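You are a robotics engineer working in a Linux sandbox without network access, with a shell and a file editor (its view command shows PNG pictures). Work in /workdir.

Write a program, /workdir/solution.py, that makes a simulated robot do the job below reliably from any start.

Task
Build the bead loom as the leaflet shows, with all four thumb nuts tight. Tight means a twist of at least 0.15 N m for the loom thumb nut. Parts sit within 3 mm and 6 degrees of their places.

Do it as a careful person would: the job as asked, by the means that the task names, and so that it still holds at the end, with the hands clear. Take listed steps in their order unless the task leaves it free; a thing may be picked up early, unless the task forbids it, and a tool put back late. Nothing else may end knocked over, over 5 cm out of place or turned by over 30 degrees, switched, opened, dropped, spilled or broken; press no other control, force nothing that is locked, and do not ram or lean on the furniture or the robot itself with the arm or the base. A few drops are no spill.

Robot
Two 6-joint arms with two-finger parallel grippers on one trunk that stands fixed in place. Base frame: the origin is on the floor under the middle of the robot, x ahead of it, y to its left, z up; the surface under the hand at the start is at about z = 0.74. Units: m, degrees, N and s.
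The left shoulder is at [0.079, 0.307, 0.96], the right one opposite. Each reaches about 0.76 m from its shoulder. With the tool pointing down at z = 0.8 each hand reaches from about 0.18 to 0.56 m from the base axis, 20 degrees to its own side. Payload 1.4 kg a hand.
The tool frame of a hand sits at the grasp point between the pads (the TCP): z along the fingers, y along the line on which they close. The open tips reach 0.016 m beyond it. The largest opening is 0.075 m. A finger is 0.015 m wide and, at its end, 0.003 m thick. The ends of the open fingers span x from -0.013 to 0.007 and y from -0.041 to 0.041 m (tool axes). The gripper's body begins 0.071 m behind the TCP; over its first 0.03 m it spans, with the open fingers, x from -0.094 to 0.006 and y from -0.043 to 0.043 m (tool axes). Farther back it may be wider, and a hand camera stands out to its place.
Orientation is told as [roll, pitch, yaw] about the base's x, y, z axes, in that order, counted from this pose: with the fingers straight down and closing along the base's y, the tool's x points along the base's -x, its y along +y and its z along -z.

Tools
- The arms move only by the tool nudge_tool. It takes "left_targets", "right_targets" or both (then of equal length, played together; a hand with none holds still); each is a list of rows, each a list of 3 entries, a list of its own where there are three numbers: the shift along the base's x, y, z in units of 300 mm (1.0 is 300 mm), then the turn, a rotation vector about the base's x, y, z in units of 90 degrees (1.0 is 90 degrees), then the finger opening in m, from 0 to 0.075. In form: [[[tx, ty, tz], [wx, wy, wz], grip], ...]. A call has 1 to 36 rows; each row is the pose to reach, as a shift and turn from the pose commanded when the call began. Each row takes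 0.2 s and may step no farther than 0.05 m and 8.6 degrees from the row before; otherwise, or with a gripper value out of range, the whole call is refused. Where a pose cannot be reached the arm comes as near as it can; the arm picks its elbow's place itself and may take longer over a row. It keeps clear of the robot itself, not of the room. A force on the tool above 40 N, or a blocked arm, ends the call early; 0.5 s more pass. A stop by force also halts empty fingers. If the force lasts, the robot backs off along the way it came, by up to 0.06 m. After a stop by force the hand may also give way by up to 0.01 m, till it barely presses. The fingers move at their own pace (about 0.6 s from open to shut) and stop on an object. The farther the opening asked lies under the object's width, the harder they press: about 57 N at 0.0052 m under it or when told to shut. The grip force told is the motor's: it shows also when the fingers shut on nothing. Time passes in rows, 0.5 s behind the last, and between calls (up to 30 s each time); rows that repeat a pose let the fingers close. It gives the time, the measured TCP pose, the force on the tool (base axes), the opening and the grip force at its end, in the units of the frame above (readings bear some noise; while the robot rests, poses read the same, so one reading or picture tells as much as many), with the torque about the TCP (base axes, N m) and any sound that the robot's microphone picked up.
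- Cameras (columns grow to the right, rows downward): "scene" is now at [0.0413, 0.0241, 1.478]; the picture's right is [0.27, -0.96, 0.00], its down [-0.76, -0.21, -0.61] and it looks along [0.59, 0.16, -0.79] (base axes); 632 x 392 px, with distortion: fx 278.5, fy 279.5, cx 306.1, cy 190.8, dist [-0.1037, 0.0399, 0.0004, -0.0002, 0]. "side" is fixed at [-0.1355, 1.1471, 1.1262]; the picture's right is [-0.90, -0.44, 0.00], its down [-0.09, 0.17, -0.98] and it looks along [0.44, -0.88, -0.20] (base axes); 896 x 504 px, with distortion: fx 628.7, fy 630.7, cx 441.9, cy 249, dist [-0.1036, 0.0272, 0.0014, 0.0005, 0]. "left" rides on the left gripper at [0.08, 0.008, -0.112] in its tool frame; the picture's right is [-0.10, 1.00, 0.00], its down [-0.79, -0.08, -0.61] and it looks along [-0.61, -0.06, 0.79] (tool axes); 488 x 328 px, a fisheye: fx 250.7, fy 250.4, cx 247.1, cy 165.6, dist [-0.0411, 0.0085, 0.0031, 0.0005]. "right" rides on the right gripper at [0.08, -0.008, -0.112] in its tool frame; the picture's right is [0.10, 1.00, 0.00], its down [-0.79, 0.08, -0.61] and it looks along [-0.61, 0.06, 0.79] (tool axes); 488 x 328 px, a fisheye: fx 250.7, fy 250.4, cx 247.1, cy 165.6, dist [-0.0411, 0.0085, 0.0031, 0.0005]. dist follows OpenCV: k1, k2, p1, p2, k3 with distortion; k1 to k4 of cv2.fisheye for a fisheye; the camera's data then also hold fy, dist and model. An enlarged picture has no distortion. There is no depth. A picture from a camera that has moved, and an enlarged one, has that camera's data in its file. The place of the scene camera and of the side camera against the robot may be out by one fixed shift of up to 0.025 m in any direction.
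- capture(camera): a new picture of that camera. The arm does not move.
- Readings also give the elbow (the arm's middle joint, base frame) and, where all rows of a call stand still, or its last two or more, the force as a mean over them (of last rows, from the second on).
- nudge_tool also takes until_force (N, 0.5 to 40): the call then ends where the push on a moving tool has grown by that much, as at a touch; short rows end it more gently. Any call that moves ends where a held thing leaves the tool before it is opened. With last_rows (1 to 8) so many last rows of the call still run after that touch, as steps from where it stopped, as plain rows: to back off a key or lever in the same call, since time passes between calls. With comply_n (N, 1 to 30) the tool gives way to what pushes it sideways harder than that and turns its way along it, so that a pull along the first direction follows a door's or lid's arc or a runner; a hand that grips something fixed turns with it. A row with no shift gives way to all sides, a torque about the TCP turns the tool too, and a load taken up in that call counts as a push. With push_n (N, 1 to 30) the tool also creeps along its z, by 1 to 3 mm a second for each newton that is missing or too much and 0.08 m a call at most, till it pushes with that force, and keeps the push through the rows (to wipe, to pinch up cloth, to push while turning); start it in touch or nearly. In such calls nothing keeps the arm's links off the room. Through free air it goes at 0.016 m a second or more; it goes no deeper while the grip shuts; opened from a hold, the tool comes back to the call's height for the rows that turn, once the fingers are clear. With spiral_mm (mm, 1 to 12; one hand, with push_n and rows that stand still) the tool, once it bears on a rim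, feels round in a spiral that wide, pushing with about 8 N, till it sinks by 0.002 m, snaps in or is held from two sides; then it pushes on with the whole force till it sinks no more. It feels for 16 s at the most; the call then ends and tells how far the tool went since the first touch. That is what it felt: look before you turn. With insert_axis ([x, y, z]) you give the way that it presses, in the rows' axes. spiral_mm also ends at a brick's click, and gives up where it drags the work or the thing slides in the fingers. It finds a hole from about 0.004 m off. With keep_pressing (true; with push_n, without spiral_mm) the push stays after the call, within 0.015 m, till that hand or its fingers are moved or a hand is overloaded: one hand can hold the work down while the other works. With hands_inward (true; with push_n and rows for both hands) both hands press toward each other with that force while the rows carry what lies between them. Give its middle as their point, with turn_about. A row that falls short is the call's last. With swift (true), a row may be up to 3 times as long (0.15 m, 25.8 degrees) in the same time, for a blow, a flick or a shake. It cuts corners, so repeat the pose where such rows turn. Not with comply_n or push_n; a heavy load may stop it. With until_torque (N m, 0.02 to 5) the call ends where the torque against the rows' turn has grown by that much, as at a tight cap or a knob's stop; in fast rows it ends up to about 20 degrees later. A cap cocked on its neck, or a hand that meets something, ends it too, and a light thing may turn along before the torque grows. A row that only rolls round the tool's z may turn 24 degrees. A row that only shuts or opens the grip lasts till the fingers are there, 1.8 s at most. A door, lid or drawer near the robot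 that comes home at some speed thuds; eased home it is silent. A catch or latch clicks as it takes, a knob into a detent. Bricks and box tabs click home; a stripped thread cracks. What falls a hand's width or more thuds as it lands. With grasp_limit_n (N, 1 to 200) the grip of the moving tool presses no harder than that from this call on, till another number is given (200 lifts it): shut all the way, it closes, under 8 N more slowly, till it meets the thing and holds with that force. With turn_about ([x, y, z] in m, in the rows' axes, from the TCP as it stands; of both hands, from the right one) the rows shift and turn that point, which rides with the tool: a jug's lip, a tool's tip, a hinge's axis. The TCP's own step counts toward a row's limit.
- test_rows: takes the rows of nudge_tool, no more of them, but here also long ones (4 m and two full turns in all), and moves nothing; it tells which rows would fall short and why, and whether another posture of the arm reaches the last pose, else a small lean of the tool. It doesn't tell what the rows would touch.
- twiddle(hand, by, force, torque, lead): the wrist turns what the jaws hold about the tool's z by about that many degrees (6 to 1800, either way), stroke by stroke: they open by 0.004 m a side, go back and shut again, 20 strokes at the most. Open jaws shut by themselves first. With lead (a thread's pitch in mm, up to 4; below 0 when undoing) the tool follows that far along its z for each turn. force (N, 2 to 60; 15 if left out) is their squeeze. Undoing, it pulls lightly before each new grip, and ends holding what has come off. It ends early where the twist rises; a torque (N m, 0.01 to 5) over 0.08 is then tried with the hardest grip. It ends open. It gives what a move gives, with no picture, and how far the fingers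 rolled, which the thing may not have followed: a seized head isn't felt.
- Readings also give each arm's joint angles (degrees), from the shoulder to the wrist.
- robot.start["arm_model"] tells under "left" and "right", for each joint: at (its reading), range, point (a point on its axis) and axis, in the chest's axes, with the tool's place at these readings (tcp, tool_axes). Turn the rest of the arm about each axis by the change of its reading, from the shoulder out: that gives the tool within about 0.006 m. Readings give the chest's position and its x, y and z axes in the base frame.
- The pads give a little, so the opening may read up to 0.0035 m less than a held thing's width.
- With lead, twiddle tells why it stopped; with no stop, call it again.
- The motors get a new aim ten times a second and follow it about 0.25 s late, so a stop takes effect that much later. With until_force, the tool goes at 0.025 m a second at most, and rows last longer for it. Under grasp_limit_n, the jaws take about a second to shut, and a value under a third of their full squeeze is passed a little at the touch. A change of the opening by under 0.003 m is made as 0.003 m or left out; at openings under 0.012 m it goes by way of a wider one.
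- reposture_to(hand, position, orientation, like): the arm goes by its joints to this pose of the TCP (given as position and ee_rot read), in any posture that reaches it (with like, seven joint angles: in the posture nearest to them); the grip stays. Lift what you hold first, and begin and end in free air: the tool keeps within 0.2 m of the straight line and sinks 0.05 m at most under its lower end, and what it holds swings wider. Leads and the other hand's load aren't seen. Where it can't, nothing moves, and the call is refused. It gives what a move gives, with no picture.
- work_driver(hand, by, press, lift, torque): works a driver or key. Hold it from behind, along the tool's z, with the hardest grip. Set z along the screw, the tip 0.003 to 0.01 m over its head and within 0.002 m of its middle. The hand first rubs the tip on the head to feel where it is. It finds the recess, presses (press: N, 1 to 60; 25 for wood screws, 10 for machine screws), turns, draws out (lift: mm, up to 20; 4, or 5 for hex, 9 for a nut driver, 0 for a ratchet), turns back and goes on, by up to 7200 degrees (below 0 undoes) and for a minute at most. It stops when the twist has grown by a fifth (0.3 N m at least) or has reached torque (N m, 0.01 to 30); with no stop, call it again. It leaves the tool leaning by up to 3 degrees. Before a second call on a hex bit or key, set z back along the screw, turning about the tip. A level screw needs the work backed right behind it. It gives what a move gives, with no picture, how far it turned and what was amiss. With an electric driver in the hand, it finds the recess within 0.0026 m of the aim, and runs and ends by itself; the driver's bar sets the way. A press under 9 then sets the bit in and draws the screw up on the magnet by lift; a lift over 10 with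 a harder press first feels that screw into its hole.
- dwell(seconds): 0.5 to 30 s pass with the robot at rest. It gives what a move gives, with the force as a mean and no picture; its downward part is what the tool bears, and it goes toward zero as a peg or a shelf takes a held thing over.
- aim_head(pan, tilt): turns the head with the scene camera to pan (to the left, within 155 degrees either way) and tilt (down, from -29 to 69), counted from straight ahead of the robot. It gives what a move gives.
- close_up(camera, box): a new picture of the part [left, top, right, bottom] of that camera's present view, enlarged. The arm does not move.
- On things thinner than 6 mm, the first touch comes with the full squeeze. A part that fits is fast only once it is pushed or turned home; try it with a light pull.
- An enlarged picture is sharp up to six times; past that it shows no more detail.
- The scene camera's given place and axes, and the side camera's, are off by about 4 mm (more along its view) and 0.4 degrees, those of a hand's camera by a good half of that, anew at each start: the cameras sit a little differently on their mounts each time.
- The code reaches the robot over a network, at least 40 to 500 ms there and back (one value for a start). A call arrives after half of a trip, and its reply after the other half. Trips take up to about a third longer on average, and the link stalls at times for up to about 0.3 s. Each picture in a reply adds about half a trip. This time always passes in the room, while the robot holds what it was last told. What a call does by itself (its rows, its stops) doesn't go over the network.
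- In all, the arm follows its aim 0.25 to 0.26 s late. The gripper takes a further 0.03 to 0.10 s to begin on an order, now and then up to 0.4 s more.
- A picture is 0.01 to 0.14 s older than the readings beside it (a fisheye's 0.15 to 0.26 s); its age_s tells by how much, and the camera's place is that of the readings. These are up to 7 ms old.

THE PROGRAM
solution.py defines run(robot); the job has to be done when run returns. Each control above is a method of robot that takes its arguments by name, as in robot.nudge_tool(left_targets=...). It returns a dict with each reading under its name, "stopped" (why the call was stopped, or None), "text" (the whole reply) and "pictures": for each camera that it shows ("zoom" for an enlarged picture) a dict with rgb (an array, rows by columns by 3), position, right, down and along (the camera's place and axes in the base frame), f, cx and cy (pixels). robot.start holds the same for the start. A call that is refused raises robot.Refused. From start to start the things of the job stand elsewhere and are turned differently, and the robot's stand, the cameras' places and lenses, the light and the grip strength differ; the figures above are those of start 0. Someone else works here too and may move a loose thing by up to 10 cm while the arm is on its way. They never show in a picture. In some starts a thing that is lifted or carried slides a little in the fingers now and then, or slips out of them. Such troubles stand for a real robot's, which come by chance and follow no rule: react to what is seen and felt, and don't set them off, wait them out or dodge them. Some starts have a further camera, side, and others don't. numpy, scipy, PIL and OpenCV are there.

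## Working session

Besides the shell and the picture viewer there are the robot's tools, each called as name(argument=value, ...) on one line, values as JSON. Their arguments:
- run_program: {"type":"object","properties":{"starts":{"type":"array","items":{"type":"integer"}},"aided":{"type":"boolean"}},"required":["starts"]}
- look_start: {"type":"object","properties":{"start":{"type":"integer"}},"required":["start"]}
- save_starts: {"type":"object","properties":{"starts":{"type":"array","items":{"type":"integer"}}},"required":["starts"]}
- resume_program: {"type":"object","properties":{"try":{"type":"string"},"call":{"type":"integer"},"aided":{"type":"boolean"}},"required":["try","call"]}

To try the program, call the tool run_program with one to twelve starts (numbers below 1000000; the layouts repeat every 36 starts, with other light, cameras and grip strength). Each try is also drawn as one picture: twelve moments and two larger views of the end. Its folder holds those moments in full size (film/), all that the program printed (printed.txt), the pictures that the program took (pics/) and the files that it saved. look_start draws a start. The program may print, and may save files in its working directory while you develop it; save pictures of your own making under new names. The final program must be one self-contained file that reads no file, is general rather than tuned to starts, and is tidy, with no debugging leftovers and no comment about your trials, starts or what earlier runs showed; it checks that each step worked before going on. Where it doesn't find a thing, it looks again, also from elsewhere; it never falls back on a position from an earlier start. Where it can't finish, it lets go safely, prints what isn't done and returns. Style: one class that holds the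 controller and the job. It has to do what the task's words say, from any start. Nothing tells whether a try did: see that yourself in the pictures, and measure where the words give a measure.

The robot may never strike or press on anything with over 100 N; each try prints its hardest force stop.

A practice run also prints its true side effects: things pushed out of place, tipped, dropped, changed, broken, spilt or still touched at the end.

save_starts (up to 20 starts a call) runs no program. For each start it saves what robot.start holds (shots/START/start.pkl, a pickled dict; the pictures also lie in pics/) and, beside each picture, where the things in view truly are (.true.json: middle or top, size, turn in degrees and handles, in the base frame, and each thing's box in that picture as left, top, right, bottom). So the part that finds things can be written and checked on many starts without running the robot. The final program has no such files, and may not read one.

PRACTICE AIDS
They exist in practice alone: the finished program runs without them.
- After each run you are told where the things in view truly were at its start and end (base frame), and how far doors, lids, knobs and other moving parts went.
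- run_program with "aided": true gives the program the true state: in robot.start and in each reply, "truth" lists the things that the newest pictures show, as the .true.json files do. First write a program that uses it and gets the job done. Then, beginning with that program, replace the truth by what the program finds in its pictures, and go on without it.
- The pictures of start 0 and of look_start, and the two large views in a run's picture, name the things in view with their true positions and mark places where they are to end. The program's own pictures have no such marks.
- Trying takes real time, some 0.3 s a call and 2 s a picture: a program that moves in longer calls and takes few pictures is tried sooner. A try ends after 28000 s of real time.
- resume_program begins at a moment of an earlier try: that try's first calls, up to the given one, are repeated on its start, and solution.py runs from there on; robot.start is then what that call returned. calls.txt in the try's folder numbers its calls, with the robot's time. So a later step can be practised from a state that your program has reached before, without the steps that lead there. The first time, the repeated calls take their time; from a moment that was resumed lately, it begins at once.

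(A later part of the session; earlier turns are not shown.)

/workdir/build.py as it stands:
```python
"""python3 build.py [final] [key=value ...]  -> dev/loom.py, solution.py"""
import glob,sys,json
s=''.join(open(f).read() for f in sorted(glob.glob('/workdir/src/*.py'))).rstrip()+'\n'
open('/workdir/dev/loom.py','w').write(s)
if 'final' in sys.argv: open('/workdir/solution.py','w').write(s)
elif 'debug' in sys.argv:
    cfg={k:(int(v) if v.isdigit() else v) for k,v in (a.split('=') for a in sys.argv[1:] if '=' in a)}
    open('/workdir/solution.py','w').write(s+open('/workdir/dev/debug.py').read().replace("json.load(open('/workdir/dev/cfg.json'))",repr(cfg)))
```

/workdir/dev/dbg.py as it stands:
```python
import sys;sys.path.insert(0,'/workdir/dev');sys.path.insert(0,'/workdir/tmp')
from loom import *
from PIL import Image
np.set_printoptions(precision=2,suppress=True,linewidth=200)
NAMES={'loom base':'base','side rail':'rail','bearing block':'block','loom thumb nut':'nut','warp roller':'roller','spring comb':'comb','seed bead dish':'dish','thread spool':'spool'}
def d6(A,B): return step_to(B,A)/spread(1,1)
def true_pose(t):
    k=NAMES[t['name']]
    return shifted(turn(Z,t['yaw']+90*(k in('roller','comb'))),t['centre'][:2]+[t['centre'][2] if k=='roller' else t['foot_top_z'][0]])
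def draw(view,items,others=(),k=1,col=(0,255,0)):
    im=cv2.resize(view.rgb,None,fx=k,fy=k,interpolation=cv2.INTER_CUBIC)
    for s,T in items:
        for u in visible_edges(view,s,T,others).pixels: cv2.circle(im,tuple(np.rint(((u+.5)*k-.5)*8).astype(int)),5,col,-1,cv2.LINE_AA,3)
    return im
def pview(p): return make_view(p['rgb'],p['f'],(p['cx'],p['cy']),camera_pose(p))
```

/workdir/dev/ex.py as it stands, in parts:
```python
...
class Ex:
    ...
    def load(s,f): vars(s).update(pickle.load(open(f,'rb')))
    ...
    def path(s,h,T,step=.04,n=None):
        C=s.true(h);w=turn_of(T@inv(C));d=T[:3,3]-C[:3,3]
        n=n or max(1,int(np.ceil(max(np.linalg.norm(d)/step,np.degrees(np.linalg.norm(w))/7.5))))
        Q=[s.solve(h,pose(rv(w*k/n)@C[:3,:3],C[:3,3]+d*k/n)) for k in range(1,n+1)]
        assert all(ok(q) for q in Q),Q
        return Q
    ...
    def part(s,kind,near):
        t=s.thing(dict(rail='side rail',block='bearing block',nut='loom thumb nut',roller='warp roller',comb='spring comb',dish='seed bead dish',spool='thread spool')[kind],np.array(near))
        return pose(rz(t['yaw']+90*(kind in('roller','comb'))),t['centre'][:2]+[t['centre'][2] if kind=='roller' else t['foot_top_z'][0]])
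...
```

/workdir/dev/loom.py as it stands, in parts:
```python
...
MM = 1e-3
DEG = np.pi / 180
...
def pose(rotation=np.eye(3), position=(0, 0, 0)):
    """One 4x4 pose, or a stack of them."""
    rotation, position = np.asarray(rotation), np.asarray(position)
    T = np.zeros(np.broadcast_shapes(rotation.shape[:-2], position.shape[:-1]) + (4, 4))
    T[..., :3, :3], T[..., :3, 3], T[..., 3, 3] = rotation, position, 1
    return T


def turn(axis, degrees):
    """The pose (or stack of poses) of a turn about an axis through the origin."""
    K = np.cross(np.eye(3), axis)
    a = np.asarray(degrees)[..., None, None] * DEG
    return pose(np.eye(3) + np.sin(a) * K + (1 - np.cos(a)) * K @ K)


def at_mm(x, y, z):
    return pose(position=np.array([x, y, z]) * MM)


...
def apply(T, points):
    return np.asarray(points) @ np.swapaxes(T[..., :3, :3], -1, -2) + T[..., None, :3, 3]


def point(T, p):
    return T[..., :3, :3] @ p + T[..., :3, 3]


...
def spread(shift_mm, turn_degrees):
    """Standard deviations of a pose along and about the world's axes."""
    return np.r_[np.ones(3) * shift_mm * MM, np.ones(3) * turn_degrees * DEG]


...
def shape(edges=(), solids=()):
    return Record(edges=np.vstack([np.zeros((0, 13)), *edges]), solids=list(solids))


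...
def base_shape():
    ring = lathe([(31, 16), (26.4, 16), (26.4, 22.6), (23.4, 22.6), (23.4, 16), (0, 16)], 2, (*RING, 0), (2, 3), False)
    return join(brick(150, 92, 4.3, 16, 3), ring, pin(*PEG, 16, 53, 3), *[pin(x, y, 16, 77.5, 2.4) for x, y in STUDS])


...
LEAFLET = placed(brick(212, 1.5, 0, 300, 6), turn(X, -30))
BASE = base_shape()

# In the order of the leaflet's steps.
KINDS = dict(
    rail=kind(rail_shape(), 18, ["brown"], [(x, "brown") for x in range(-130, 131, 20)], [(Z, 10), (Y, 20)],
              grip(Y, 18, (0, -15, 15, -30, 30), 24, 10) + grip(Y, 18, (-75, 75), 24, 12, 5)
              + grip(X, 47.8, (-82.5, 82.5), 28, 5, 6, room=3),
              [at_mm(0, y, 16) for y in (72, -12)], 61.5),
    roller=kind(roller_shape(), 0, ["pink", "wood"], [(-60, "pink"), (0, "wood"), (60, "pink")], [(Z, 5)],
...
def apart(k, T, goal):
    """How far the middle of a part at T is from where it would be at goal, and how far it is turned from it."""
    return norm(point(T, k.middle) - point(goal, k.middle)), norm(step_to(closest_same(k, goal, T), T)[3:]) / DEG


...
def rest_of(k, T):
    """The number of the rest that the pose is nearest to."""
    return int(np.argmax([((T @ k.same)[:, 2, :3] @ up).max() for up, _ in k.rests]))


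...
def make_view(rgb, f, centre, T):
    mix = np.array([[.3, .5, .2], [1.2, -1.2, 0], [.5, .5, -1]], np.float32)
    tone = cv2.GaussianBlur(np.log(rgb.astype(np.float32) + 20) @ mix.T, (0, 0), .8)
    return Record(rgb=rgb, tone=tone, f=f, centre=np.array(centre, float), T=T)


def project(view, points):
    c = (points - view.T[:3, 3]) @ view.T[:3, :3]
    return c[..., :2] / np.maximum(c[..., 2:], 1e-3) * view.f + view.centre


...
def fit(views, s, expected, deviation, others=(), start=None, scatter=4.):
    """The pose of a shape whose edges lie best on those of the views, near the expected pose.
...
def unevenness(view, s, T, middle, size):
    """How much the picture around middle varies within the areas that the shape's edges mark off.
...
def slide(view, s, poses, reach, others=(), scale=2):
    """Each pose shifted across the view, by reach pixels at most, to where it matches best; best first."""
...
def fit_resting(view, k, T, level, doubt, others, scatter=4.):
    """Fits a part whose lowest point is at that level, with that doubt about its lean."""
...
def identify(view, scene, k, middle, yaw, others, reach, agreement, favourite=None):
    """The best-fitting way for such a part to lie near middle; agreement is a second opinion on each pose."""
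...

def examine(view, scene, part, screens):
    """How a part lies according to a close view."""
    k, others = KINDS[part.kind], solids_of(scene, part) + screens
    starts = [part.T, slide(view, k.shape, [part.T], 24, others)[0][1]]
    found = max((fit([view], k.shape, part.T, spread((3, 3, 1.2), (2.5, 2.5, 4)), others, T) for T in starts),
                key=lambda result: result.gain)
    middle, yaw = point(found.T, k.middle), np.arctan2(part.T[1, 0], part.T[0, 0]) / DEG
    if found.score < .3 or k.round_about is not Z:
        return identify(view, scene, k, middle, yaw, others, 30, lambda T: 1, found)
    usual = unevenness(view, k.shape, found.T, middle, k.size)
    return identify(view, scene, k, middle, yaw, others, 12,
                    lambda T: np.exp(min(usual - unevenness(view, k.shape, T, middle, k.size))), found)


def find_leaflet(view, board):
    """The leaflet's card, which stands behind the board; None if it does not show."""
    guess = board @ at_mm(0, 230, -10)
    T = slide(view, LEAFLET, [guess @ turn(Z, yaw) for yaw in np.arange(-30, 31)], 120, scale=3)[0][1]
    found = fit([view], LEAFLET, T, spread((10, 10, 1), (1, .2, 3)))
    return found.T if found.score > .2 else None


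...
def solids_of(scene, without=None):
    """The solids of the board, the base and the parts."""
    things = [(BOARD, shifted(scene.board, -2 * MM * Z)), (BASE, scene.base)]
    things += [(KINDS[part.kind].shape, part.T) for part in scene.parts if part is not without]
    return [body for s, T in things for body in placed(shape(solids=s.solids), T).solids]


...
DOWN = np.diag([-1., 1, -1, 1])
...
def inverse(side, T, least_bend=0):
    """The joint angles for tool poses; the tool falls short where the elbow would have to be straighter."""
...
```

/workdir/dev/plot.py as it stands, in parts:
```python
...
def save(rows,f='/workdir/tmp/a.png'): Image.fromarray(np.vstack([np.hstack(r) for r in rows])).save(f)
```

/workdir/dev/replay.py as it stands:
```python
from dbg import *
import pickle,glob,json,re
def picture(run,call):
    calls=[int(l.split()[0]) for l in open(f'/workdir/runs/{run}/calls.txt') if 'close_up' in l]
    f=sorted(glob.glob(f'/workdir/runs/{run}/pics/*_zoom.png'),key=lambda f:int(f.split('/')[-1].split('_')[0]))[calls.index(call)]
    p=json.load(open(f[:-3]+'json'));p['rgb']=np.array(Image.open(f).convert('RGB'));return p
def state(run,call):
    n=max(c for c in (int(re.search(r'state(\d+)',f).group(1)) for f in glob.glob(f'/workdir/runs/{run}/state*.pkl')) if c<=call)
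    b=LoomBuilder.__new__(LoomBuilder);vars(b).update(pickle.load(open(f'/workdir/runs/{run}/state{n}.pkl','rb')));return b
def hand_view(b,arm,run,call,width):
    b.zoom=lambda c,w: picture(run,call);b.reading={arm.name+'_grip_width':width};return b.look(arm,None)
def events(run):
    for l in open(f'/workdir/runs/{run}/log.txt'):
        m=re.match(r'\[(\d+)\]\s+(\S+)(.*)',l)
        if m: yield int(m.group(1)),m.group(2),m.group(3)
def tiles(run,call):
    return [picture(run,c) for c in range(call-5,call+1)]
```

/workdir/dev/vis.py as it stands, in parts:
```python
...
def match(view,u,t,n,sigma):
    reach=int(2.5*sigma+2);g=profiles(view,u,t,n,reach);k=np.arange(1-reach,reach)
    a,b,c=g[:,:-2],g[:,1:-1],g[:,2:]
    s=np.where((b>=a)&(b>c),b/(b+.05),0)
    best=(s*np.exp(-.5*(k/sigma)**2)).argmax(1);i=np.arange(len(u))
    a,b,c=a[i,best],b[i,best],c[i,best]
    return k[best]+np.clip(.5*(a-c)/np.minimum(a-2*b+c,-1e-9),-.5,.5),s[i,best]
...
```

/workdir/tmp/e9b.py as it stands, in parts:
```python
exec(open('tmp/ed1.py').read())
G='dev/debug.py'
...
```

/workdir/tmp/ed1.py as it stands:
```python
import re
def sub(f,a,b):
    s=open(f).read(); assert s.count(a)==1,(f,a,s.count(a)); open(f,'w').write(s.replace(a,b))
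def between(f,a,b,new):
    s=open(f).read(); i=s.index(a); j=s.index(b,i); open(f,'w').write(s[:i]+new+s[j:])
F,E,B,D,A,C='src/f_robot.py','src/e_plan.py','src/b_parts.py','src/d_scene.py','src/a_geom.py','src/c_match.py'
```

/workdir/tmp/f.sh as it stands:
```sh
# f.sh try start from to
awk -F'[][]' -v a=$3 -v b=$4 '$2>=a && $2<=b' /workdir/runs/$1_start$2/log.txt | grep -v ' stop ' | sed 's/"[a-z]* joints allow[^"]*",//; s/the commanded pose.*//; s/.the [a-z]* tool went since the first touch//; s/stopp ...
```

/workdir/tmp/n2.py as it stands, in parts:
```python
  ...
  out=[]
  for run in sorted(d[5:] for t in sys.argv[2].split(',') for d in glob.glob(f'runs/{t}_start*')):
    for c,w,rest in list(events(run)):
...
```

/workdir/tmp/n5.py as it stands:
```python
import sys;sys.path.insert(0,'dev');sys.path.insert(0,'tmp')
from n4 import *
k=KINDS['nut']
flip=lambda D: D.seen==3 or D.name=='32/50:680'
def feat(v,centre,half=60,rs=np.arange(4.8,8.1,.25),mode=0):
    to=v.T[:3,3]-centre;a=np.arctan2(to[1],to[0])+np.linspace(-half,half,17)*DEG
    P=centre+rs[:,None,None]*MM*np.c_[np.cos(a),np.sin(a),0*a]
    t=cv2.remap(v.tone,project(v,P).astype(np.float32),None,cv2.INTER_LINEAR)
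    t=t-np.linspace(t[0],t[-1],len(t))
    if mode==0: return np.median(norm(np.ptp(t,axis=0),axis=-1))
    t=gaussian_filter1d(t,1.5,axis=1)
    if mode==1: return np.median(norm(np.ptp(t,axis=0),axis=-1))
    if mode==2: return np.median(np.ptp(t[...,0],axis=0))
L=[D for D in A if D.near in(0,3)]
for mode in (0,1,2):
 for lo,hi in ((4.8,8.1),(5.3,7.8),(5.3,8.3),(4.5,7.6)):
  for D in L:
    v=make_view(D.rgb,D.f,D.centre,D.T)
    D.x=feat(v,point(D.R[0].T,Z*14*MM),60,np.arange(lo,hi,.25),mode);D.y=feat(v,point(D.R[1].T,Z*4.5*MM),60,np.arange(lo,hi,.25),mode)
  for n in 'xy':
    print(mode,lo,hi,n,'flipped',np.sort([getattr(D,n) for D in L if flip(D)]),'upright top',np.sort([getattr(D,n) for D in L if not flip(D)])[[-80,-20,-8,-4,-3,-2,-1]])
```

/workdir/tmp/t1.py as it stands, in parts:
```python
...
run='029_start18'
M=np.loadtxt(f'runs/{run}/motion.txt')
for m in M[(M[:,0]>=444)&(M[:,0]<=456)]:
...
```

```bash
cd /workdir; export OMP_NUM_THREADS=1 OPENBLAS_NUM_THREADS=1; python3 tmp/n5.py 2>&1 | grep '^0 5.3 8.3' | cut -c1-250; cat tmp/n3.py | head -40; cat src/e_plan.py | sed -n 1,200p
```

```text
0 5.3 8.3 x flipped [0.05 0.18 0.27 0.3  0.36 0.53 0.64 0.72] upright top [0.03 0.05 0.06 0.06 0.07 0.07 0.08]
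0 5.3 8.3 y flipped [0.06 0.19 0.28 0.3  0.41 0.55 0.7  0.75] upright top [0.03 0.05 0.05 0.06 0.06 0.06 0.07]
"""fit both ways up for all nut views; keep crops"""
import sys;sys.path.insert(0,'dev')
from dbg import *
import pickle
k=KINDS['nut'];out=[]
for f in sys.argv[2:]:
  for D in pickle.load(open(f'tmp/{f}.pkl','rb')):
    if D.kind!='nut': continue
    v=make_view(D.rgb,D.f,D.centre,D.T);S=D.scene;p=D.part;others=solids_of(S,p)+D.screens
    g=examine(v,S,p,D.screens)
    if g.score<.3: continue
    mid=point(g.T,k.middle);level=apply(g.T,k.shape.edges[:,:3])[:,2].min();R=[]
    for up,_ in (k.rests[0],k.rests[3]):
        T=aligning(up,Z);T=shifted(T,mid-point(T,k.middle));T=landed(k,T,v.T[:3,3],level)
        T=slide(v,k.shape,[T],14,others)[0][1];R.append(fit_resting(v,k,T,level,1.5,others))
    u=project(v,mid).astype(int);low=np.maximum(u-45,0)
    out.append(Record(name=D.name[1:].replace('_start','/'),rgb=D.rgb[low[1]:low[1]+90,low[0]:low[0]+90].copy(),f=D.f,centre=D.centre-low,T=D.T,seen=rest_of(k,p.T),near=rest_of(k,g.T),g=g,R=R))
pickle.dump(out,open(sys.argv[1],'wb'));print(len(out))
# ----------------------------------------------------------------------------------------- arms
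# Joint angles: shoulder yaw, shoulder pitch, elbow, wrist pitch, wrist swing, roll. An arm is a
# record with its side, its calibration (error), and a local correction from the last look (drift).

DOWN = np.diag([-1., 1, -1, 1])
UPPER_ARM, FOREARM, WRIST, TOOL = .264, np.array([.245, 0, .06]), .0741, np.array([.044, 0, .1662])
JOINT_LIMITS = np.array([[-100, 100], [-80, 110], [33, 165], [-84, 84], [-84, 84], [-113, 113]])
JOINT_FRICTION = np.array([.24, .42, .21, .23, .18, .17])  # how far each joint stays behind its aim
JOINT_PLAY = np.array([.11, 0, 0, 0, 0, 0])  # the part of that which the readings do not show
PLINTH_FRONT, PLINTH_TOP = .157, .843  # the plate on which the arms stand
HAND_BALLS = np.array([(80, 0, -112, 33), (-56, 0, -60, 73), (-44, 0, -173, 42)]) * MM  # what has to keep off it


def attitude(position, yaw, tilt=0):
    """The tool there, pointing down or tilted away from its wrist."""
    return shifted(turn(Z, yaw) @ turn(Y, -tilt) @ DOWN, position)


def shoulder(side):
    return np.array([.06, .3 * side, .96])


def forward(side, q):
    yaw, pitch, elbow, wrist, swing, roll = np.moveaxis(q, -1, 0)
    T = pose(position=shoulder(side)) @ turn(Z, yaw) @ at_mm(20, 0, 0) @ turn(Y, pitch) @ pose(position=Z * UPPER_ARM)
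    T = T @ turn(Y, elbow - 90) @ pose(position=FOREARM) @ turn(Y, wrist - 90) @ pose(position=-Z * WRIST)
    return T @ turn(X, swing) @ turn(Z, roll) @ DOWN @ pose(position=TOOL)


def inverse(side, T, least_bend=0):
    """The joint angles for tool poses; the tool falls short where the elbow would have to be straighter."""
    w = point(T, -TOOL) - shoulder(side)
    yaw = np.arctan2(w[..., 1], w[..., 0])
    M = turn(Z, -yaw / DEG) @ T @ DOWN
    lean = np.arctan2(M[..., 0, 2], M[..., 2, 2])
    out, up = np.hypot(w[..., 0], w[..., 1]) - .02 + WRIST * np.sin(lean), w[..., 2] + WRIST * np.cos(lean)
    lower = norm(FOREARM)
    cosine = (out ** 2 + up ** 2 - UPPER_ARM ** 2 - lower ** 2) / (2 * UPPER_ARM * lower)
    bend = np.arccos(np.clip(cosine, -1, np.cos(least_bend * DEG)))
    pitch = np.arctan2(out, up) - np.arctan2(lower * np.sin(bend), UPPER_ARM + lower * np.cos(bend))
    elbow = bend + np.arctan2(FOREARM[2], FOREARM[0])
    swing, roll = -np.arcsin(np.clip(M[..., 1, 2], -1, 1)), np.arctan2(M[..., 1, 0], M[..., 1, 1])
    return np.stack([yaw, pitch, elbow, lean + np.pi - pitch - elbow, swing, roll], -1) / DEG


def calibrated(side, q, error):
    return shifted(forward(side, q + error[:6]), error[6:9] * MM)


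def tool_at(arm, q):
    """Where the tool truly is at these readings."""
    return arm.drift @ calibrated(arm.side, q, arm.error)


def joints_for(arm, T):
    """The readings at which the tool truly is at T."""
    q = inverse(arm.side, shifted(inv(arm.drift) @ T, -arm.error[6:9] * MM), least_bend=17)
    return q - arm.error[:6]


def strain(q):
    """A cost that grows toward the joints' limits and the plinth, and is infinite beyond them."""
    balls = apply(forward(1, q), HAND_BALLS[:, :3])
    gaps = norm(np.maximum(balls[..., ::2] - [PLINTH_FRONT, PLINTH_TOP], 0), axis=-1) - HAND_BALLS[:, 3]
    margin = np.concatenate([np.minimum(q - JOINT_LIMITS[:, 0], JOINT_LIMITS[:, 1] - q) / 18, gaps / .02], -1)
    return np.where(margin.min(-1) < 0, np.inf, (np.clip(1 - margin, 0, 1) ** 2).sum(-1))


def calibrate(arm):
    """Fits the joints' offsets and the arm's place to all its sightings."""
    q, seen, roots = (np.array(column) for column in zip(*arm.sightings))
    usual = np.array([1.2, 1.2, 1.2, 4, 4, 4, 15, 15, 10])

    def misfit(error):
        T = calibrated(arm.side, q, error)
        turns = Rotation.from_matrix(seen[:, :3, :3] @ np.swapaxes(T[:, :3, :3], 1, 2)).as_rotvec()
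        steps = np.c_[seen[:, :3, 3] - T[:, :3, 3], turns]
        return np.r_[error / usual, (roots @ steps[..., None]).ravel()]

    arm.error = least_squares(misfit, arm.error, loss="soft_l1", x_scale=usual).x


def sighting(q, T, information):
    """A look's verdict on the tool's pose, weighted by what it showed and by what the model leaves out."""
    values, vectors = np.linalg.eigh(information * np.outer(spread(1, .3), spread(1, .3)))
    values = np.maximum(values, 0)
    return q, T, np.sqrt(values / (1 + values))[:, None] * vectors.T / spread(1, .3)


# ------------------------------------------------------------------------------------- planning

CELL = .002
GRID = np.stack(np.meshgrid(np.arange(.1, 1, CELL), np.arange(-.8, .8, CELL), [BOARD_TOP], indexing="ij"), -1)[:, :, 0]
MARGINS = ((1, np.inf), (2, 1.5), (3, .5), (5, .2))  # cells to keep around obstacles, and the cost of not doing so
DETOUR = 3.
STUD_OPENING, NUT_OPENING = .03, .032


def cells_of(points):
    index = np.rint((points[..., :2] - GRID[0, 0, :2]) / CELL).astype(int)
    return np.clip(index[..., 0], 0, GRID.shape[0] - 1), np.clip(index[..., 1], 0, GRID.shape[1] - 1)


def paint(heights, solids):
    """Raises the height map to the tops of the solids."""
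    for body in solids:
        rows, columns = cells_of(np.array([body.points.min(0), body.points.max(0)]))
        window = np.s_[rows[0]:rows[1] + 1, columns[0]:columns[1] + 1]
        slope = np.where(np.abs(body.planes[:, 2]) < 1e-6, 1e-6, body.planes[:, 2])
        z = -(GRID[window][..., :2] @ body.planes[:, :2].T + body.planes[:, 3]) / slope
        top, bottom = z[..., slope > 0].min(-1), z[..., slope < 0].max(-1)
        heights[window] = np.maximum(heights[window], np.where(top >= bottom, top, 0))


def obstacles(scene, without=None):
    """The height of all that stands on the table, plain and with each of the margins around it."""
    heights = np.where(scene.cloth, TABLE_TOP + .04, TABLE_TOP).astype(np.float32)
    heights[inside_board(scene.board, GRID) > -MM] = BOARD_TOP
    heights[GRID[..., 0] < PLINTH_FRONT] = PLINTH_TOP
    heights[GRID[..., 1] < scene.board[1, 3] - BOARD_LENGTH / 2 - .17] = 2
    paint(heights, solids_of(scene, without)[len(BOARD.solids):])
    if scene.leaflet is not None:
        paint(heights, placed(shape(solids=[solid([(x, y, z) for x in (-212, 212) for y, z in
                                                   ((0, 0), (150, 260), (250, 0))])]), scene.leaflet).solids)
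    return Record(heights=heights, widened=[widened(heights, cells) for cells, _ in MARGINS])


def crowding(around, points):
    """The cost of each set of points for being near obstacles."""
    cells, z = cells_of(points), points[..., 2] - .8 * MM
    cost = np.zeros(points.shape[:-2])
    for heights, (_, penalty) in zip(around.widened, MARGINS):
        cost += np.where((z < heights[cells]).any(-1), penalty, 0)
    return cost


def way_out(tools, rise):
    """From grasps: up between the neighbours, then back along the fingers."""
    closing = tools[..., :3, 1]
    raised = shifted(tools, rise * unit(Z - closing * closing[..., 2:]))
    return [tools, raised, shifted(raised, -.035 * tools[..., :3, 2])]


def pose_costs(arm, way):
    """The cost of tool poses for their slant and for the strain on the arm along their way."""
    slant, askew = angle(way[0][:, :3, 2], -Z), np.abs(90 - angle(way[0][:, :3, 1], Z))
    cost = np.where((slant < 66) & (askew < 42), .6 * (slant / 45) ** 2 + .3 * (askew / 30) ** 2, np.inf)
    i = np.flatnonzero(np.isfinite(cost))
    cost[i] += np.max([strain(joints_for(arm, tools[i])) for tools in way], axis=0, initial=0)
    for T in arm.mishaps:
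        apart = ((way[0][i, :3] - T[:3]) ** 2 / [.4, .4, .4, .03 ** 2]).sum((1, 2))
        cost[i] += 1.5 * np.exp(-apart)
    return cost


def way_crowding(around, way, openings):
    return np.max([crowding(around, apply(tools, hand_points(openings))) for tools in way], axis=0)


def best_grasps(arm, k, T, around, way_from, rooms, among=None):
    """For each of the kind's grasps, the best of the part's same-looking poses to use it on.

    rooms lists how far the fingers stand open, as shares of the grasp's usual room, with a cost for each.
    """
    g = k.grasps
    among = np.arange(len(g.tools)) if among is None else among
    poses = T @ k.same
    way = way_from((poses[:, None] @ g.tools[among]).reshape(-1, 4, 4))
    reach = pose_costs(arm, way).reshape(len(poses), len(among))
    best = Record(costs=np.full(len(g.tools), np.inf), poses=np.zeros_like(g.tools), openings=g.widths.copy())
    for turns in np.argsort(reach, axis=0):
        for share, extra in rooms:
            least = reach[turns, np.arange(len(among))] + extra
            j = np.flatnonzero(least < best.costs[among])
            if len(j):
                i, openings = among[j], np.minimum(g.widths[among[j]] + 2 * share * g.rooms[among[j]], .075)
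                costs = least[j] + way_crowding(around, [tools[turns[j] * len(among) + j] for tools in way[:2]], openings)
                better = costs < best.costs[i]
                i = i[better]
                best.costs[i], best.poses[i], best.openings[i] = costs[better], poses[turns[j][better]], openings[better]
    return best


def rise_for(scene, k, T):
    """How far a part has to go straight up to come free."""
    points = apply(inv(scene.base) @ T, k.shape.edges[::5, :3])
    on_loom = (np.abs(points[:, :2].mean(0)) < [.15, .092]).all()
    return max(.02, .083 - points[:, 2].min()) if on_loom else .02


def pick_options(arm, scene, k, T, around, among=None):
    rise = rise_for(scene, k, T)
    return best_grasps(arm, k, T, around, lambda tools: way_out(tools, rise), ((1, 0), (.55, .5)), among)


def rough_picks(arm, scene, k, T, around, picks):
    """Adds grasps that meet a small part askew, so that it has to turn into line as the fingers close."""
    middle, across_part = point(T, k.middle), np.flatnonzero(k.grasps.widths < .03)
    for yaw in (0, -15, 15, -30, 30) if k.round_about is not Z else (0,):
        for roll in (0, -15, 15, -30, 30):
```

```bash
cd /workdir; export OMP_NUM_THREADS=1 OPENBLAS_NUM_THREADS=1; cat > tmp/e1.py <<'EOF'
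exec(open('tmp/ed1.py').read())
between(D,'def examine(view','def find_leaflet','''def collar_shows(view, T):
    """Whether what seems to be an upright nut at T has its collar on top, by the near side of its upper face."""
    eye = point(inv(T), view.T[:3, 3])
    around = np.arctan2(eye[1], eye[0]) + np.linspace(-60, 60, 17) * DEG
    face = np.arange(5.3, 8.3, .25)[:, None, None] * np.c_[np.cos(around), np.sin(around), 0 * around] + 14 * Z
    tone = cv2.remap(view.tone, project(view, apply(T, face * MM)).astype(np.float32), None, cv2.INTER_LINEAR)
    bumps = np.ptp(tone - np.linspace(tone[0], tone[-1], len(tone)), axis=0)
    return np.median(norm(bumps, axis=-1)) > .13


def examine(view, scene, part, screens):
    """How a part lies according to a close view."""
    k, others = KINDS[part.kind], solids_of(scene, part) + screens
    starts = [part.T, slide(view, k.shape, [part.T], 24, others)[0][1]]
    found = max((fit([view], k.shape, part.T, spread((3, 3, 1.2), (2.5, 2.5, 4)), others, T) for T in starts),
                key=lambda result: result.gain)
    middle, yaw = point(found.T, k.middle), np.arctan2(part.T[1, 0], part.T[0, 0]) / DEG
    if found.score < .3 or k.round_about is not Z:
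        found = identify(view, scene, k, middle, yaw, others, 30, lambda T: 1, found)
    else:
        usual = unevenness(view, k.shape, found.T, middle, k.size)
        found = identify(view, scene, k, middle, yaw, others, 12,
                         lambda T: np.exp(min(usual - unevenness(view, k.shape, T, middle, k.size))), found)
    if k is KINDS["nut"] and rest_of(k, found.T) == 0 and collar_shows(view, found.T):
        level = apply(found.T, k.shape.edges[:, :3])[:, 2].min()
        found = fit_resting(view, k, found.T @ NUT_OVER, level, 1.5, others)
    return found


''')
sub(B,'BASE = base_shape()\n','BASE = base_shape()\nNUT_OVER = at_mm(0, 0, 18.5) @ turn(X, 180)  # turns a nut over and leaves its wide part in place\n')
EOF
python3 tmp/e1.py; python3 build.py; ls tmp/*.pkl | head -40
```

```text
tmp/cA.pkl
tmp/cB.pkl
tmp/fing.pkl
tmp/kin.pkl
tmp/nearA.pkl
tmp/nearB.pkl
tmp/nutC.pkl
tmp/nutD.pkl
tmp/nutviews.pkl
tmp/nv1.pkl
tmp/nv2.pkl
tmp/scene0.pkl
tmp/scene1.pkl
tmp/scene13.pkl
tmp/scene15.pkl
tmp/scene16.pkl
tmp/scene17.pkl
tmp/scene18.pkl
tmp/scene19.pkl
tmp/scene2.pkl
tmp/scene3.pkl
tmp/scene4.pkl
tmp/scene5.pkl
tmp/scene6.pkl
tmp/scene7.pkl
tmp/scene8.pkl
tmp/scene9.pkl
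```

```bash
cd /workdir; export OMP_NUM_THREADS=1 OPENBLAS_NUM_THREADS=1; ls -la tmp/nutC.pkl tmp/nutD.pkl tmp/nearA.pkl tmp/nearB.pkl tmp/nutviews.pkl; cat > tmp/n6.py <<'EOF'
import sys;sys.path.insert(0,'dev')
from dbg import *
import pickle,collections
k=KINDS['nut'];C=collections.Counter()
for f in sys.argv[1:]:
  for D in pickle.load(open(f'tmp/{f}.pkl','rb')):
    if D.kind!='nut': continue
    v=make_view(D.rgb,D.f,D.centre,D.T);S=D.scene;p=D.part
    g=examine(v,S,p,D.screens)
    a,b=rest_of(k,p.T),rest_of(k,g.T);C[a,b]+=1
    if a!=0 or b!=0: print(D.name,a,b,f'{g.score:.2f}',np.round(apart(k,g.T,p.T),4))
print(C)
EOF
(python3 tmp/n6.py nutC > tmp/n6a.txt 2>&1 &) ; python3 tmp/n6.py nutD > tmp/n6b.txt 2>&1; sleep 20; cat tmp/n6a.txt tmp/n6b.txt | cut -c1-200
```

```text
-rw-r--r-- 1 agent agent  57621013 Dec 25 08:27 tmp/nearA.pkl
-rw-r--r-- 1 agent agent  69868922 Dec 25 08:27 tmp/nearB.pkl
-rw-r--r-- 1 agent agent  28809568 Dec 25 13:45 tmp/nutC.pkl
-rw-r--r-- 1 agent agent  41775427 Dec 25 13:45 tmp/nutD.pkl
-rw-r--r-- 1 agent agent 135098547 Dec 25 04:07 tmp/nutviews.pkl
029_start11:799 3 3 0.51 [0.   0.29]
029_start11:819 2 2 0.44 [0.   1.04]
029_start19:680 1 1 0.48 [0.   0.19]
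Counter({(0, 0): 37, (3, 3): 1, (2, 2): 1, (1, 1): 1})
032_start22:673 3 3 0.51 [0.   0.09]
032_start22:696 2 2 0.41 [0.   0.71]
032_start39:673 2 2 0.38 [0.   0.31]
032_start41:774 3 3 0.50 [0.   0.04]
032_start41:798 2 2 0.42 [0.   0.67]
032_start50:671 3 3 0.58 [0.   0.64]
032_start50:680 0 3 0.48 [  0.   179.85]
Counter({(0, 0): 51, (3, 3): 3, (2, 2): 3, (0, 3): 1})
```

```bash
cd /workdir; bash tmp/f.sh 032 23 150 215 200; grep -n "" runs/032_start23/calls.txt | sed -n '160,170p;184,194p' | cut -c1-200
```

```text
[156] SURVEY t 317 16 base [448.2 11.7 748.9] [1.6 0.3 -89.8] gone [] new []
[156] CARRY roller [719. -252.4 765.8] -> 1 right cost 2.7 tilt 34 grasp [6.1 0. -6.1] q [4. 74. 37. 30. -1. 3.] [31. 28. 119. -5. -17. -21.]
[158] world s0.55 n300 [5.9 -0.7 -1.7 -0.2 -0.1 -0.2]
[158] near s0.48 n222 [0.2 0. -0.4 0.1 0.3 0.2]
[162] settle 4 [-4.4 -0.5 -4.1 0. 0.5 -0. ]
[163] feel 0.9 [-1.6 -0.7 0.5 -0.1 -0.3 0. ] [-3.1, 0.5, -1.0]
[163] settle 0 [-1.6 -0.7 0.5 -0.1 -0.3 0. ]
[164] shut [0.0243]
[167] held s0.26 n183 [-3.1 -0.2 -0.3 0.3 0. 0.4] s0.41 n183 [-4.2 -0.1 3.4 -0.2 0.6 -0.2] s0.46 n181 [-1. -0. 1.6 -0. -0.3 -0.1]
[167] world s0.20 n260 [-2.6 -0.7 17.9 -3.1 -0.3 0.1]
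[167] SETBACK RuntimeError('the hand camera does not show what is expected')
[170] feel 2.3 [-6.9 -2.7 3.9 -0. 1.5 -0.2] [3.4, 0.5, -0.6]
[179] SURVEY t 361 16 base [448.3 11.7 748.9] [1.6 0.4 -89.8] gone [('roller', None)] new ['roller[709.8 -256.4 766.3]m0.94']
[179] CARRY roller [709.8 -256.4 766.3] -> 1 right cost 3.7 tilt 33 grasp [5. 0. -4.5] q [3. 71. 43. 28. -0. 4.] [25. 26. 127. -17. -3. -23.]
[181] world s0.53 n304 [5. -2.1 -2.6 -0.2 -0.2 -0.3]
[181] near s0.48 n225 [0.1 -0.1 -0.3 -0. 0.3 0.3]
[185] settle 4 [-0.7 -0.1 -0. -0. -0.1 0. ]
[186] feel -1.3 [1.4 0.2 -1.2 0.2 -0. 0.1] [-4.2, -0.1, -0.6]
[186] settle 0 [1.4 0.2 -1.2 0.2 -0. 0.1]
[187] shut [0.0247]
[190] held s0.42 n192 [-4.7 -0.3 2.9 -0. -0.1 -0.1] s0.44 n193 [-0.5 0. 0.8 0. -0.1 0. ]
[190] world s0.54 n279 [-20.1 -6.6 -18.4 -1.2 3. 0.1]
[192] held s0.44 n192 [-0.3 0.1 0.5 -0. -0.3 -0. ]
[192] world s0.53 n221 [19.2 8.1 17.7 1.2 -2.5 -0.2]
[196] settle 4 [-2.8 -1.7 -2.2 -0.4 0.7 -0. ]
[197] dip 0 in -5.4 [-3.3 -2.7] [0.1, -0.6, 0.0]
[198] feel 3.4 [1.6 1.7 3.5 0.4 -0.4 0.2] [-0.7, 0.0, 3.8]
[199] held s0.36 n192 [-0.3 -0. 0.5 0. -0.2 0.1]
[199] world s0.50 n214 [0.2 -0.7 -0.1 -0.1 0.1 -0.1]
[208] SURVEY t 410 16 base [448.2 11.5 748.8] [1.6 0.6 -89.8] gone [] new []
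[208] CARRY comb [491.6 -228.4 750.1] -> 1 right cost 0.0 tilt 1 grasp [-1.5 0. 31.5] q [9. 49. 80. 46. -0. -4.] [31. 57. 58. 58. 0. -25.]
[210] world s0.55 n295 [-1.5 -0.6 -0.1 -0.2 0.5 0.3]
[210] near s0.54 n158 [-0.1 0.1 -0. -0.2 0.6 0.1]
[212] settle 2 [-0.4 -0. -0.7 -0.1 0.2 -0.1]
[213] feel 0.6 [1.1 0.3 0.6 0.2 0.2 -0.1] [0.4, 0.5, 0.0]
[213] settle 0 [1.1 0.3 0.6 0.2 0.2 -0.1]
[214] shut [0.011]

160:160 333.5 s nudge_tool
161:161 334.7 s nudge_tool
162:162 335.9 s nudge_tool
163:163 338.0 s nudge_tool
164:164 339.2 s nudge_tool
165:165 340.4 s nudge_tool
166:166 343.7 s nudge_tool
167:167 344.0 s close_up
168:168 347.8 s nudge_tool
169:169 351.0 s nudge_tool
170:170 352.7 s nudge_tool
184:184 378.9 s nudge_tool
185:185 380.1 s nudge_tool
186:186 382.2 s nudge_tool
187:187 383.4 s nudge_tool
188:188 384.6 s nudge_tool
189:189 387.9 s nudge_tool
190:190 388.1 s close_up
191:191 391.9 s nudge_tool
192:192 392.2 s close_up
193:193 394.8 s nudge_tool
194:194 396.0 s nudge_tool
```

```bash
cd /workdir; export OMP_NUM_THREADS=1 OPENBLAS_NUM_THREADS=1; ls runs/032_start23 | grep -v '^[vs][0-9]\|^state' ; ls runs/032_start23/pics | grep -n '19[0-2]\|16[67]' | head; awk '$1>=163 && $1<=168 || $1>=186 && $1<=196' runs/032_start23/motion.txt | cut -c1-200; cat dev/replay.py | head -60; sed -n 200,462p src/e_plan.py | grep -n "def spaced" -A60
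```

```text
calls.txt
film
film.png
log.txt
motion.txt
pics
printed.txt
solution.py
151:190_zoom.json
152:190_zoom.png
163 -1 0 0 5 -0.001017 0.003972 -0.088423 -0.001889 0.006218 0.002572 0.7042 -0.2636 0.7853 -4.0 -38.9 8.4 -3.1 0.5 -1.0
164 -1 0 0 1 0 0 0 0 0 0 0.7045 -0.2636 0.7846 -4.0 -39.0 8.4 -2.4 0.4 -0.1
165 -1 0 1 2 0.000886 0.007033 0.100467 0.004409 -0.006927 -0.000571 0.6994 -0.2628 0.7959 -3.9 -37.9 8.4 1.1 -0.4 -1.1
166 -1 0 1 12 -0.83994 0.542695 0.142278 0.035851 -0.022725 -0.013074 0.4569 -0.0959 0.86 0.4 -41.9 4.3 1.6 0.1 -0.3
168 -1 0 1 3 0.012464 0.006904 0.136208 0.005684 -0.009148 -0.000307 0.4533 -0.098 0.8886 0.1 -41.4 4.5 0.6 -0.6 -0.9
186 -1 0 0 5 -0.008735 -0.000195 -0.089889 0.000649 0.00951 -0.001352 0.6993 -0.2694 0.7815 -3.6 -38.2 9.1 -4.2 -0.1 -0.6
187 -1 0 0 1 0 0 0 0 0 0 0.7005 -0.2694 0.782 -3.8 -38.5 9.1 3.0 -0.1 0.7
188 -1 0 1 2 0.00506 0.007228 0.105201 -0.00273 -0.008846 0.002136 0.6924 -0.2684 0.792 -3.6 -36.7 9.1 -1.1 0.1 -2.1
189 -1 0 1 12 -0.806599 0.557664 0.148236 0.198248 -0.029598 -0.010081 0.4643 -0.1002 0.8596 19.9 -42.3 -6.9 1.7 0.1 0.7
191 -1 0 1 4 -0.106478 -0.029647 -0.124904 -0.018265 0.041723 -0.001409 0.4404 -0.1025 0.8311 19.8 -41.2 -6.7 1.5 0.7 4.3
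193 -1 0 1 2 0.054147 0.00663 0.026991 0.001153 -0.005214 -0.006107 0.4458 -0.1024 0.83 18.7 -40.0 -6.4 -1.5 -1.1 1.6
194 -1 0 1 2 0.008724 0.004497 0.006699 0.003722 -0.003876 0.003695 0.4467 -0.1029 0.8301 18.4 -39.9 -6.1 -0.7 -0.5 1.0
195 -1 0 1 2 0.010478 0.004923 0.008365 0.007297 -0.006536 -0.003558 0.4474 -0.1033 0.8303 18.5 -39.7 -6.4 -0.8 0.0 0.8
196 -1 0 1 2 0.006509 0.003921 0.009379 0.0017 -0.00795 0.003093 0.4474 -0.1031 0.8304 18.5 -39.8 -6.3 -1.1 0.2 0.4
from dbg import *
import pickle,glob,json,re
def picture(run,call):
    calls=[int(l.split()[0]) for l in open(f'/workdir/runs/{run}/calls.txt') if 'close_up' in l]
    f=sorted(glob.glob(f'/workdir/runs/{run}/pics/*_zoom.png'),key=lambda f:int(f.split('/')[-1].split('_')[0]))[calls.index(call)]
    p=json.load(open(f[:-3]+'json'));p['rgb']=np.array(Image.open(f).convert('RGB'));return p
def state(run,call):
    n=max(c for c in (int(re.search(r'state(\d+)',f).group(1)) for f in glob.glob(f'/workdir/runs/{run}/state*.pkl')) if c<=call)
    b=LoomBuilder.__new__(LoomBuilder);vars(b).update(pickle.load(open(f'/workdir/runs/{run}/state{n}.pkl','rb')));return b
def hand_view(b,arm,run,call,width):
    b.zoom=lambda c,w: picture(run,call);b.reading={arm.name+'_grip_width':width};return b.look(arm,None)
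def events(run):
    for l in open(f'/workdir/runs/{run}/log.txt'):
        m=re.match(r'\[(\d+)\]\s+(\S+)(.*)',l)
        if m: yield int(m.group(1)),m.group(2),m.group(3)
def tiles(run,call):
    return [picture(run,c) for c in range(call-5,call+1)]
221:def spaced(side, stops, shift=.042, degrees=7.2):
222-    """Rows of joint angles that lead through the stops in steps no longer than these."""
223-    rows = []
224-    for a, b in zip(stops, stops[1:]):
225-        T = forward(side, np.linspace(a, b, 13))
226-        turns = Rotation.from_matrix(T[1:, :3, :3] @ np.swapaxes(T[:-1, :3, :3], 1, 2)).magnitude() / DEG
227-        longest = max(norm(np.diff(T[:, :3, 3], axis=0), axis=1).max() / shift, turns.max() / degrees)
228-        rows += list(np.linspace(a, b, int(12 * longest) + 2)[1:])
229-    return np.array(rows)
230-
231-
232-def straight(start, goal, shift):
233-    """Poses on the straight way to goal, at most that shift apart."""
234-    step = step_to(start, goal)
235-    n = int(max(norm(step[:3]) / shift, norm(step[3:]) / DEG / 6)) + 1
236-    return np.array([moved(start, step * (i + 1) / n) for i in range(n)])
237-
238-
239-def raised(arm, T, points, level, pull):
240-    """Joint angles that lift the points to that level, nearer to the shoulder by pull or as far as needed."""
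241-    lift = level - apply(T, points)[:, 2].min()
242-    inward = unit((shoulder(arm.side) - T[:3, 3]) * [1, 1, 0])
243-    if lift <= 0:
244-        return joints_for(arm, T)
245-    q = joints_for(arm, shifted(T, Z * lift + np.outer(pull + np.arange(0, .2, .01), inward)))
246-    return np.clip(q[np.argmax(q[:, 2] > 38)], *JOINT_LIMITS.T)
247-
248-
249-def route(arm, around, q, goal, points):
250-    """Stops on a way to the goal on which the points, given in the tool's frame, stay well above everything."""
251-    options = []
252-    for pull in (0, .05, .1):
253-        for level in np.arange(.85 if arm.load is None else .81, 1, .03):
254-            stops = [q, *[raised(arm, T, points, level, pull) for T in (tool_at(arm, q), goal)], joints_for(arm, goal)]
255-            way = apply(tool_at(arm, np.vstack([q, spaced(arm.side, stops, .01, 3)])), points)
256-            gaps = (way[..., 2] - around.widened[-1][cells_of(way)]).min(1)
257-            wanted = np.min([gaps[end] - .002 + .4 * norm(way - way[end], axis=-1).min(1) for end in (0, -1)], axis=0)
258-            options.append(((np.minimum(wanted, .02) - gaps).max(), stops))
259-            if options[-1][0] <= 0:
260-                return stops
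261-    return min(options, key=lambda option: option[0])[1]
262-
263-
```

```bash
cd /workdir; export OMP_NUM_THREADS=1 OPENBLAS_NUM_THREADS=1; cat > tmp/q1.py <<'EOF'
import sys;sys.path.insert(0,'dev')
from replay import *
for c in (158,167,181,190,192,199):
    p=picture('032_start23',c);print(c,{k:v for k,v in p.items() if k!='rgb'})
ims=[np.array(Image.open(f'runs/032_start23/v{c:04d}.jpg')) for c in (167,190,192,199)]
Image.fromarray(np.vstack([np.hstack(ims[:2]),np.hstack(ims[2:])])).save('tmp/o.png');print(ims[0].shape)
EOF
python3 tmp/q1.py | cut -c1-400
```

```text
158 {'position': [0.5496, -0.2801, 0.8728], 'right': [-0.1773, 0.9783, -0.1075], 'down': [0.2068, 0.1438, 0.9678], 'along': [0.9622, 0.1494, -0.2278], 'f': 357.1, 'cx': 249.1, 'cy': 379.0, 'age_s': 0.254}
167 {'position': [0.3209, -0.1158, 0.8875], 'right': [-0.152, 0.9863, -0.0634], 'down': [0.1789, 0.0905, 0.9797], 'along': [0.972, 0.1377, -0.1902], 'f': 357.1, 'cx': 249.1, 'cy': 379.0, 'age_s': 0.239}
181 {'position': [0.5445, -0.2873, 0.8761], 'right': [-0.1931, 0.975, -0.1099], 'down': [0.219, 0.152, 0.9638], 'along': [0.9564, 0.1622, -0.2429], 'f': 357.1, 'cx': 249.1, 'cy': 379.0, 'age_s': 0.238}
190 {'position': [0.3312, -0.1289, 0.8815], 'right': [-0.185, 0.9652, 0.1849], 'down': [0.1615, -0.1557, 0.9745], 'along': [0.9693, 0.2102, -0.1271], 'f': 357.1, 'cx': 249.1, 'cy': 379.0, 'age_s': 0.25}
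192 {'position': [0.3084, -0.1325, 0.8563], 'right': [-0.1838, 0.9645, 0.1893], 'down': [0.1789, -0.1565, 0.9714], 'along': [0.9666, 0.2124, -0.1437], 'f': 357.1, 'cx': 249.1, 'cy': 379.0, 'age_s': 0.234}
199 {'position': [0.3183, -0.1305, 0.8335], 'right': [-0.1732, 0.9671, 0.1861], 'down': [0.195, -0.1516, 0.969], 'along': [0.9653, 0.2042, -0.1623], 'f': 357.1, 'cx': 249.1, 'cy': 379.0, 'age_s': 0.242}
(488, 488, 3)
```

View /workdir/tmp/o.png

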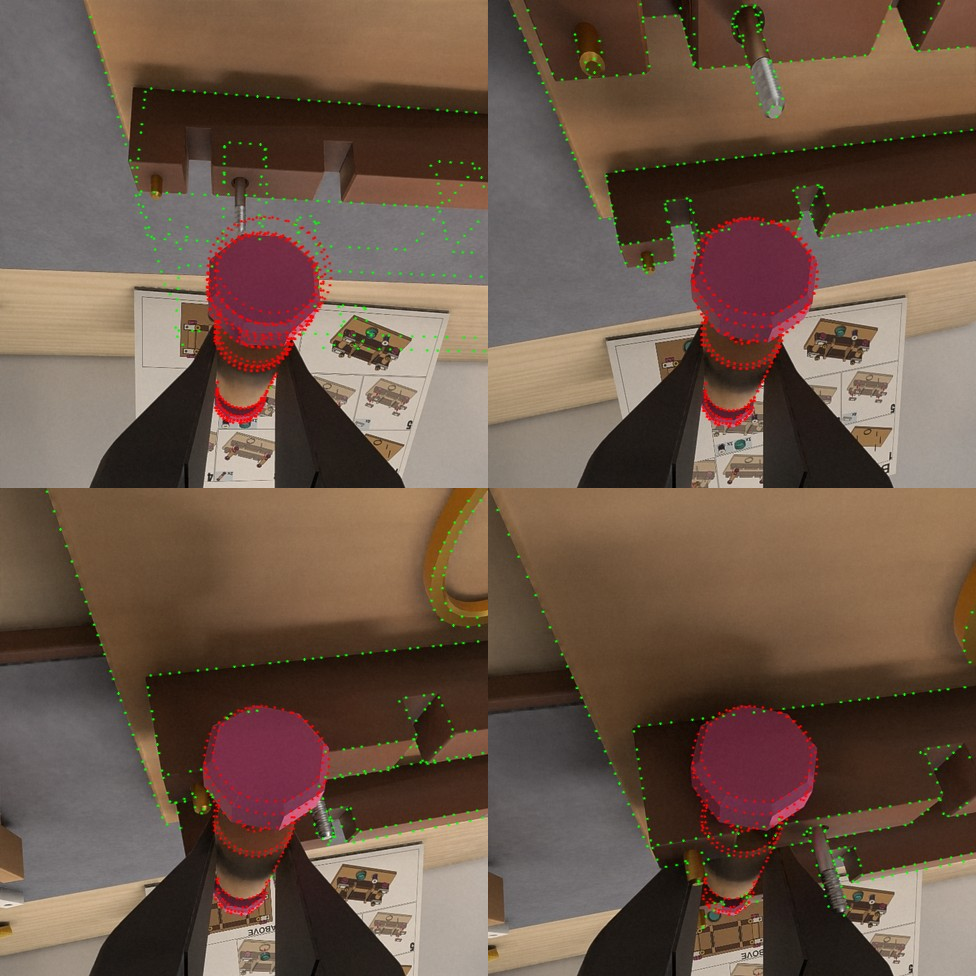

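```bash
cd /workdir; export OMP_NUM_THREADS=1 OPENBLAS_NUM_THREADS=1; cat > tmp/q2.py <<'EOF'
import sys;sys.path.insert(0,'dev')
from replay import *
tot=0
for run in sorted(d[5:] for t in ('029','032') for d in glob.glob(f'runs/{t}_start*')):
    M={}
    for l in open(f'runs/{run}/motion.txt'):
        v=l.split();M.setdefault(int(v[0]),[]).append(np.array(v[1:],float))
    tm={int(l.split()[0]):float(l.split()[1]) for l in open(f'runs/{run}/calls.txt')}
    first=True
    for c,w,rest in events(run):
        if w=='error' and 'right' in rest: first=False
        if w!='world' or first or c-1 not in M: continue
        m=re.match(r' s(\S+) n(\S+) \[(.*?)\]',rest);s=float(m.group(1));d=np.array(m.group(3).split(),float);tot+=1
        if norm(d[:3])>11 or s<.25:
            a=M[c-1][0];side=a[0];prev=[x for k in sorted(M) if k<c-1 for x in M[k] if x[0]==side][-1]
            q=lambda x: inverse(side,pose(Rotation.from_euler('xyz',x[13:16],degrees=True).as_matrix(),x[10:13])@DOWN)
            print(run[1:].replace('_start','/'),c,s,d.round(0),'load',int(a[2]),'rows',int(a[3]),'dt',round(tm[c-1]-tm[c-2],1),'dq',(q(a)-q(prev)).round())
print(tot)
EOF
python3 tmp/q2.py | cut -c1-200 | head -70
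```

```text
29/14 50 0.44 [-7. -1.  8.  0.  0. -0.] load 1 rows 18 dt 4.3 dq [ 47.  11. -21.  10.   0.  28.]
29/15 700 0.44 [ -9.  -2. -10.  -1.   2.  -0.] load 0 rows 17 dt 4.3 dq [ -6.  24. -48.  49.  30.  79.]
32/20 307 0.16 [ 0. -3. -2.  0.  1. -1.] load 0 rows 15 dt 7.2 dq [-55.  35.  18. -20.  13. -10.]
32/20 316 0.15 [-1.  1.  3.  0.  1. -1.] load 0 rows 15 dt 7.0 dq [-55.  35.  19. -21.  13. -11.]
32/20 334 0.39 [-6. -1. 13. -0.  2. -0.] load 0 rows 9 dt 9.7 dq [-16.  10.  38. -39.  -5.  37.]
32/23 167 0.2 [-3. -1. 18. -3. -0.  0.] load 1 rows 12 dt 3.3 dq [ 28. -54.  83. -30. -16. -25.]
32/23 190 0.54 [-20.  -7. -18.  -1.   3.   0.] load 1 rows 12 dt 3.3 dq [ 22. -55.  86. -41.  -3. -28.]
32/23 192 0.53 [19.  8. 18.  1. -2. -0.] load 1 rows 4 dt 3.8 dq [ 1.  1.  7. -7. -0. -1.]
32/24 864 0.48 [-7. 32.  1. -0. -0. -3.] load 1 rows 36 dt 7.9 dq [ 82.   3. -21.  15. -10. 144.]
32/39 673 0.42 [ 6. -3. 17.  1.  1. -0.] load 0 rows 12 dt 8.3 dq [-20.  50. -24.  -9. -18.  57.]
2016
```

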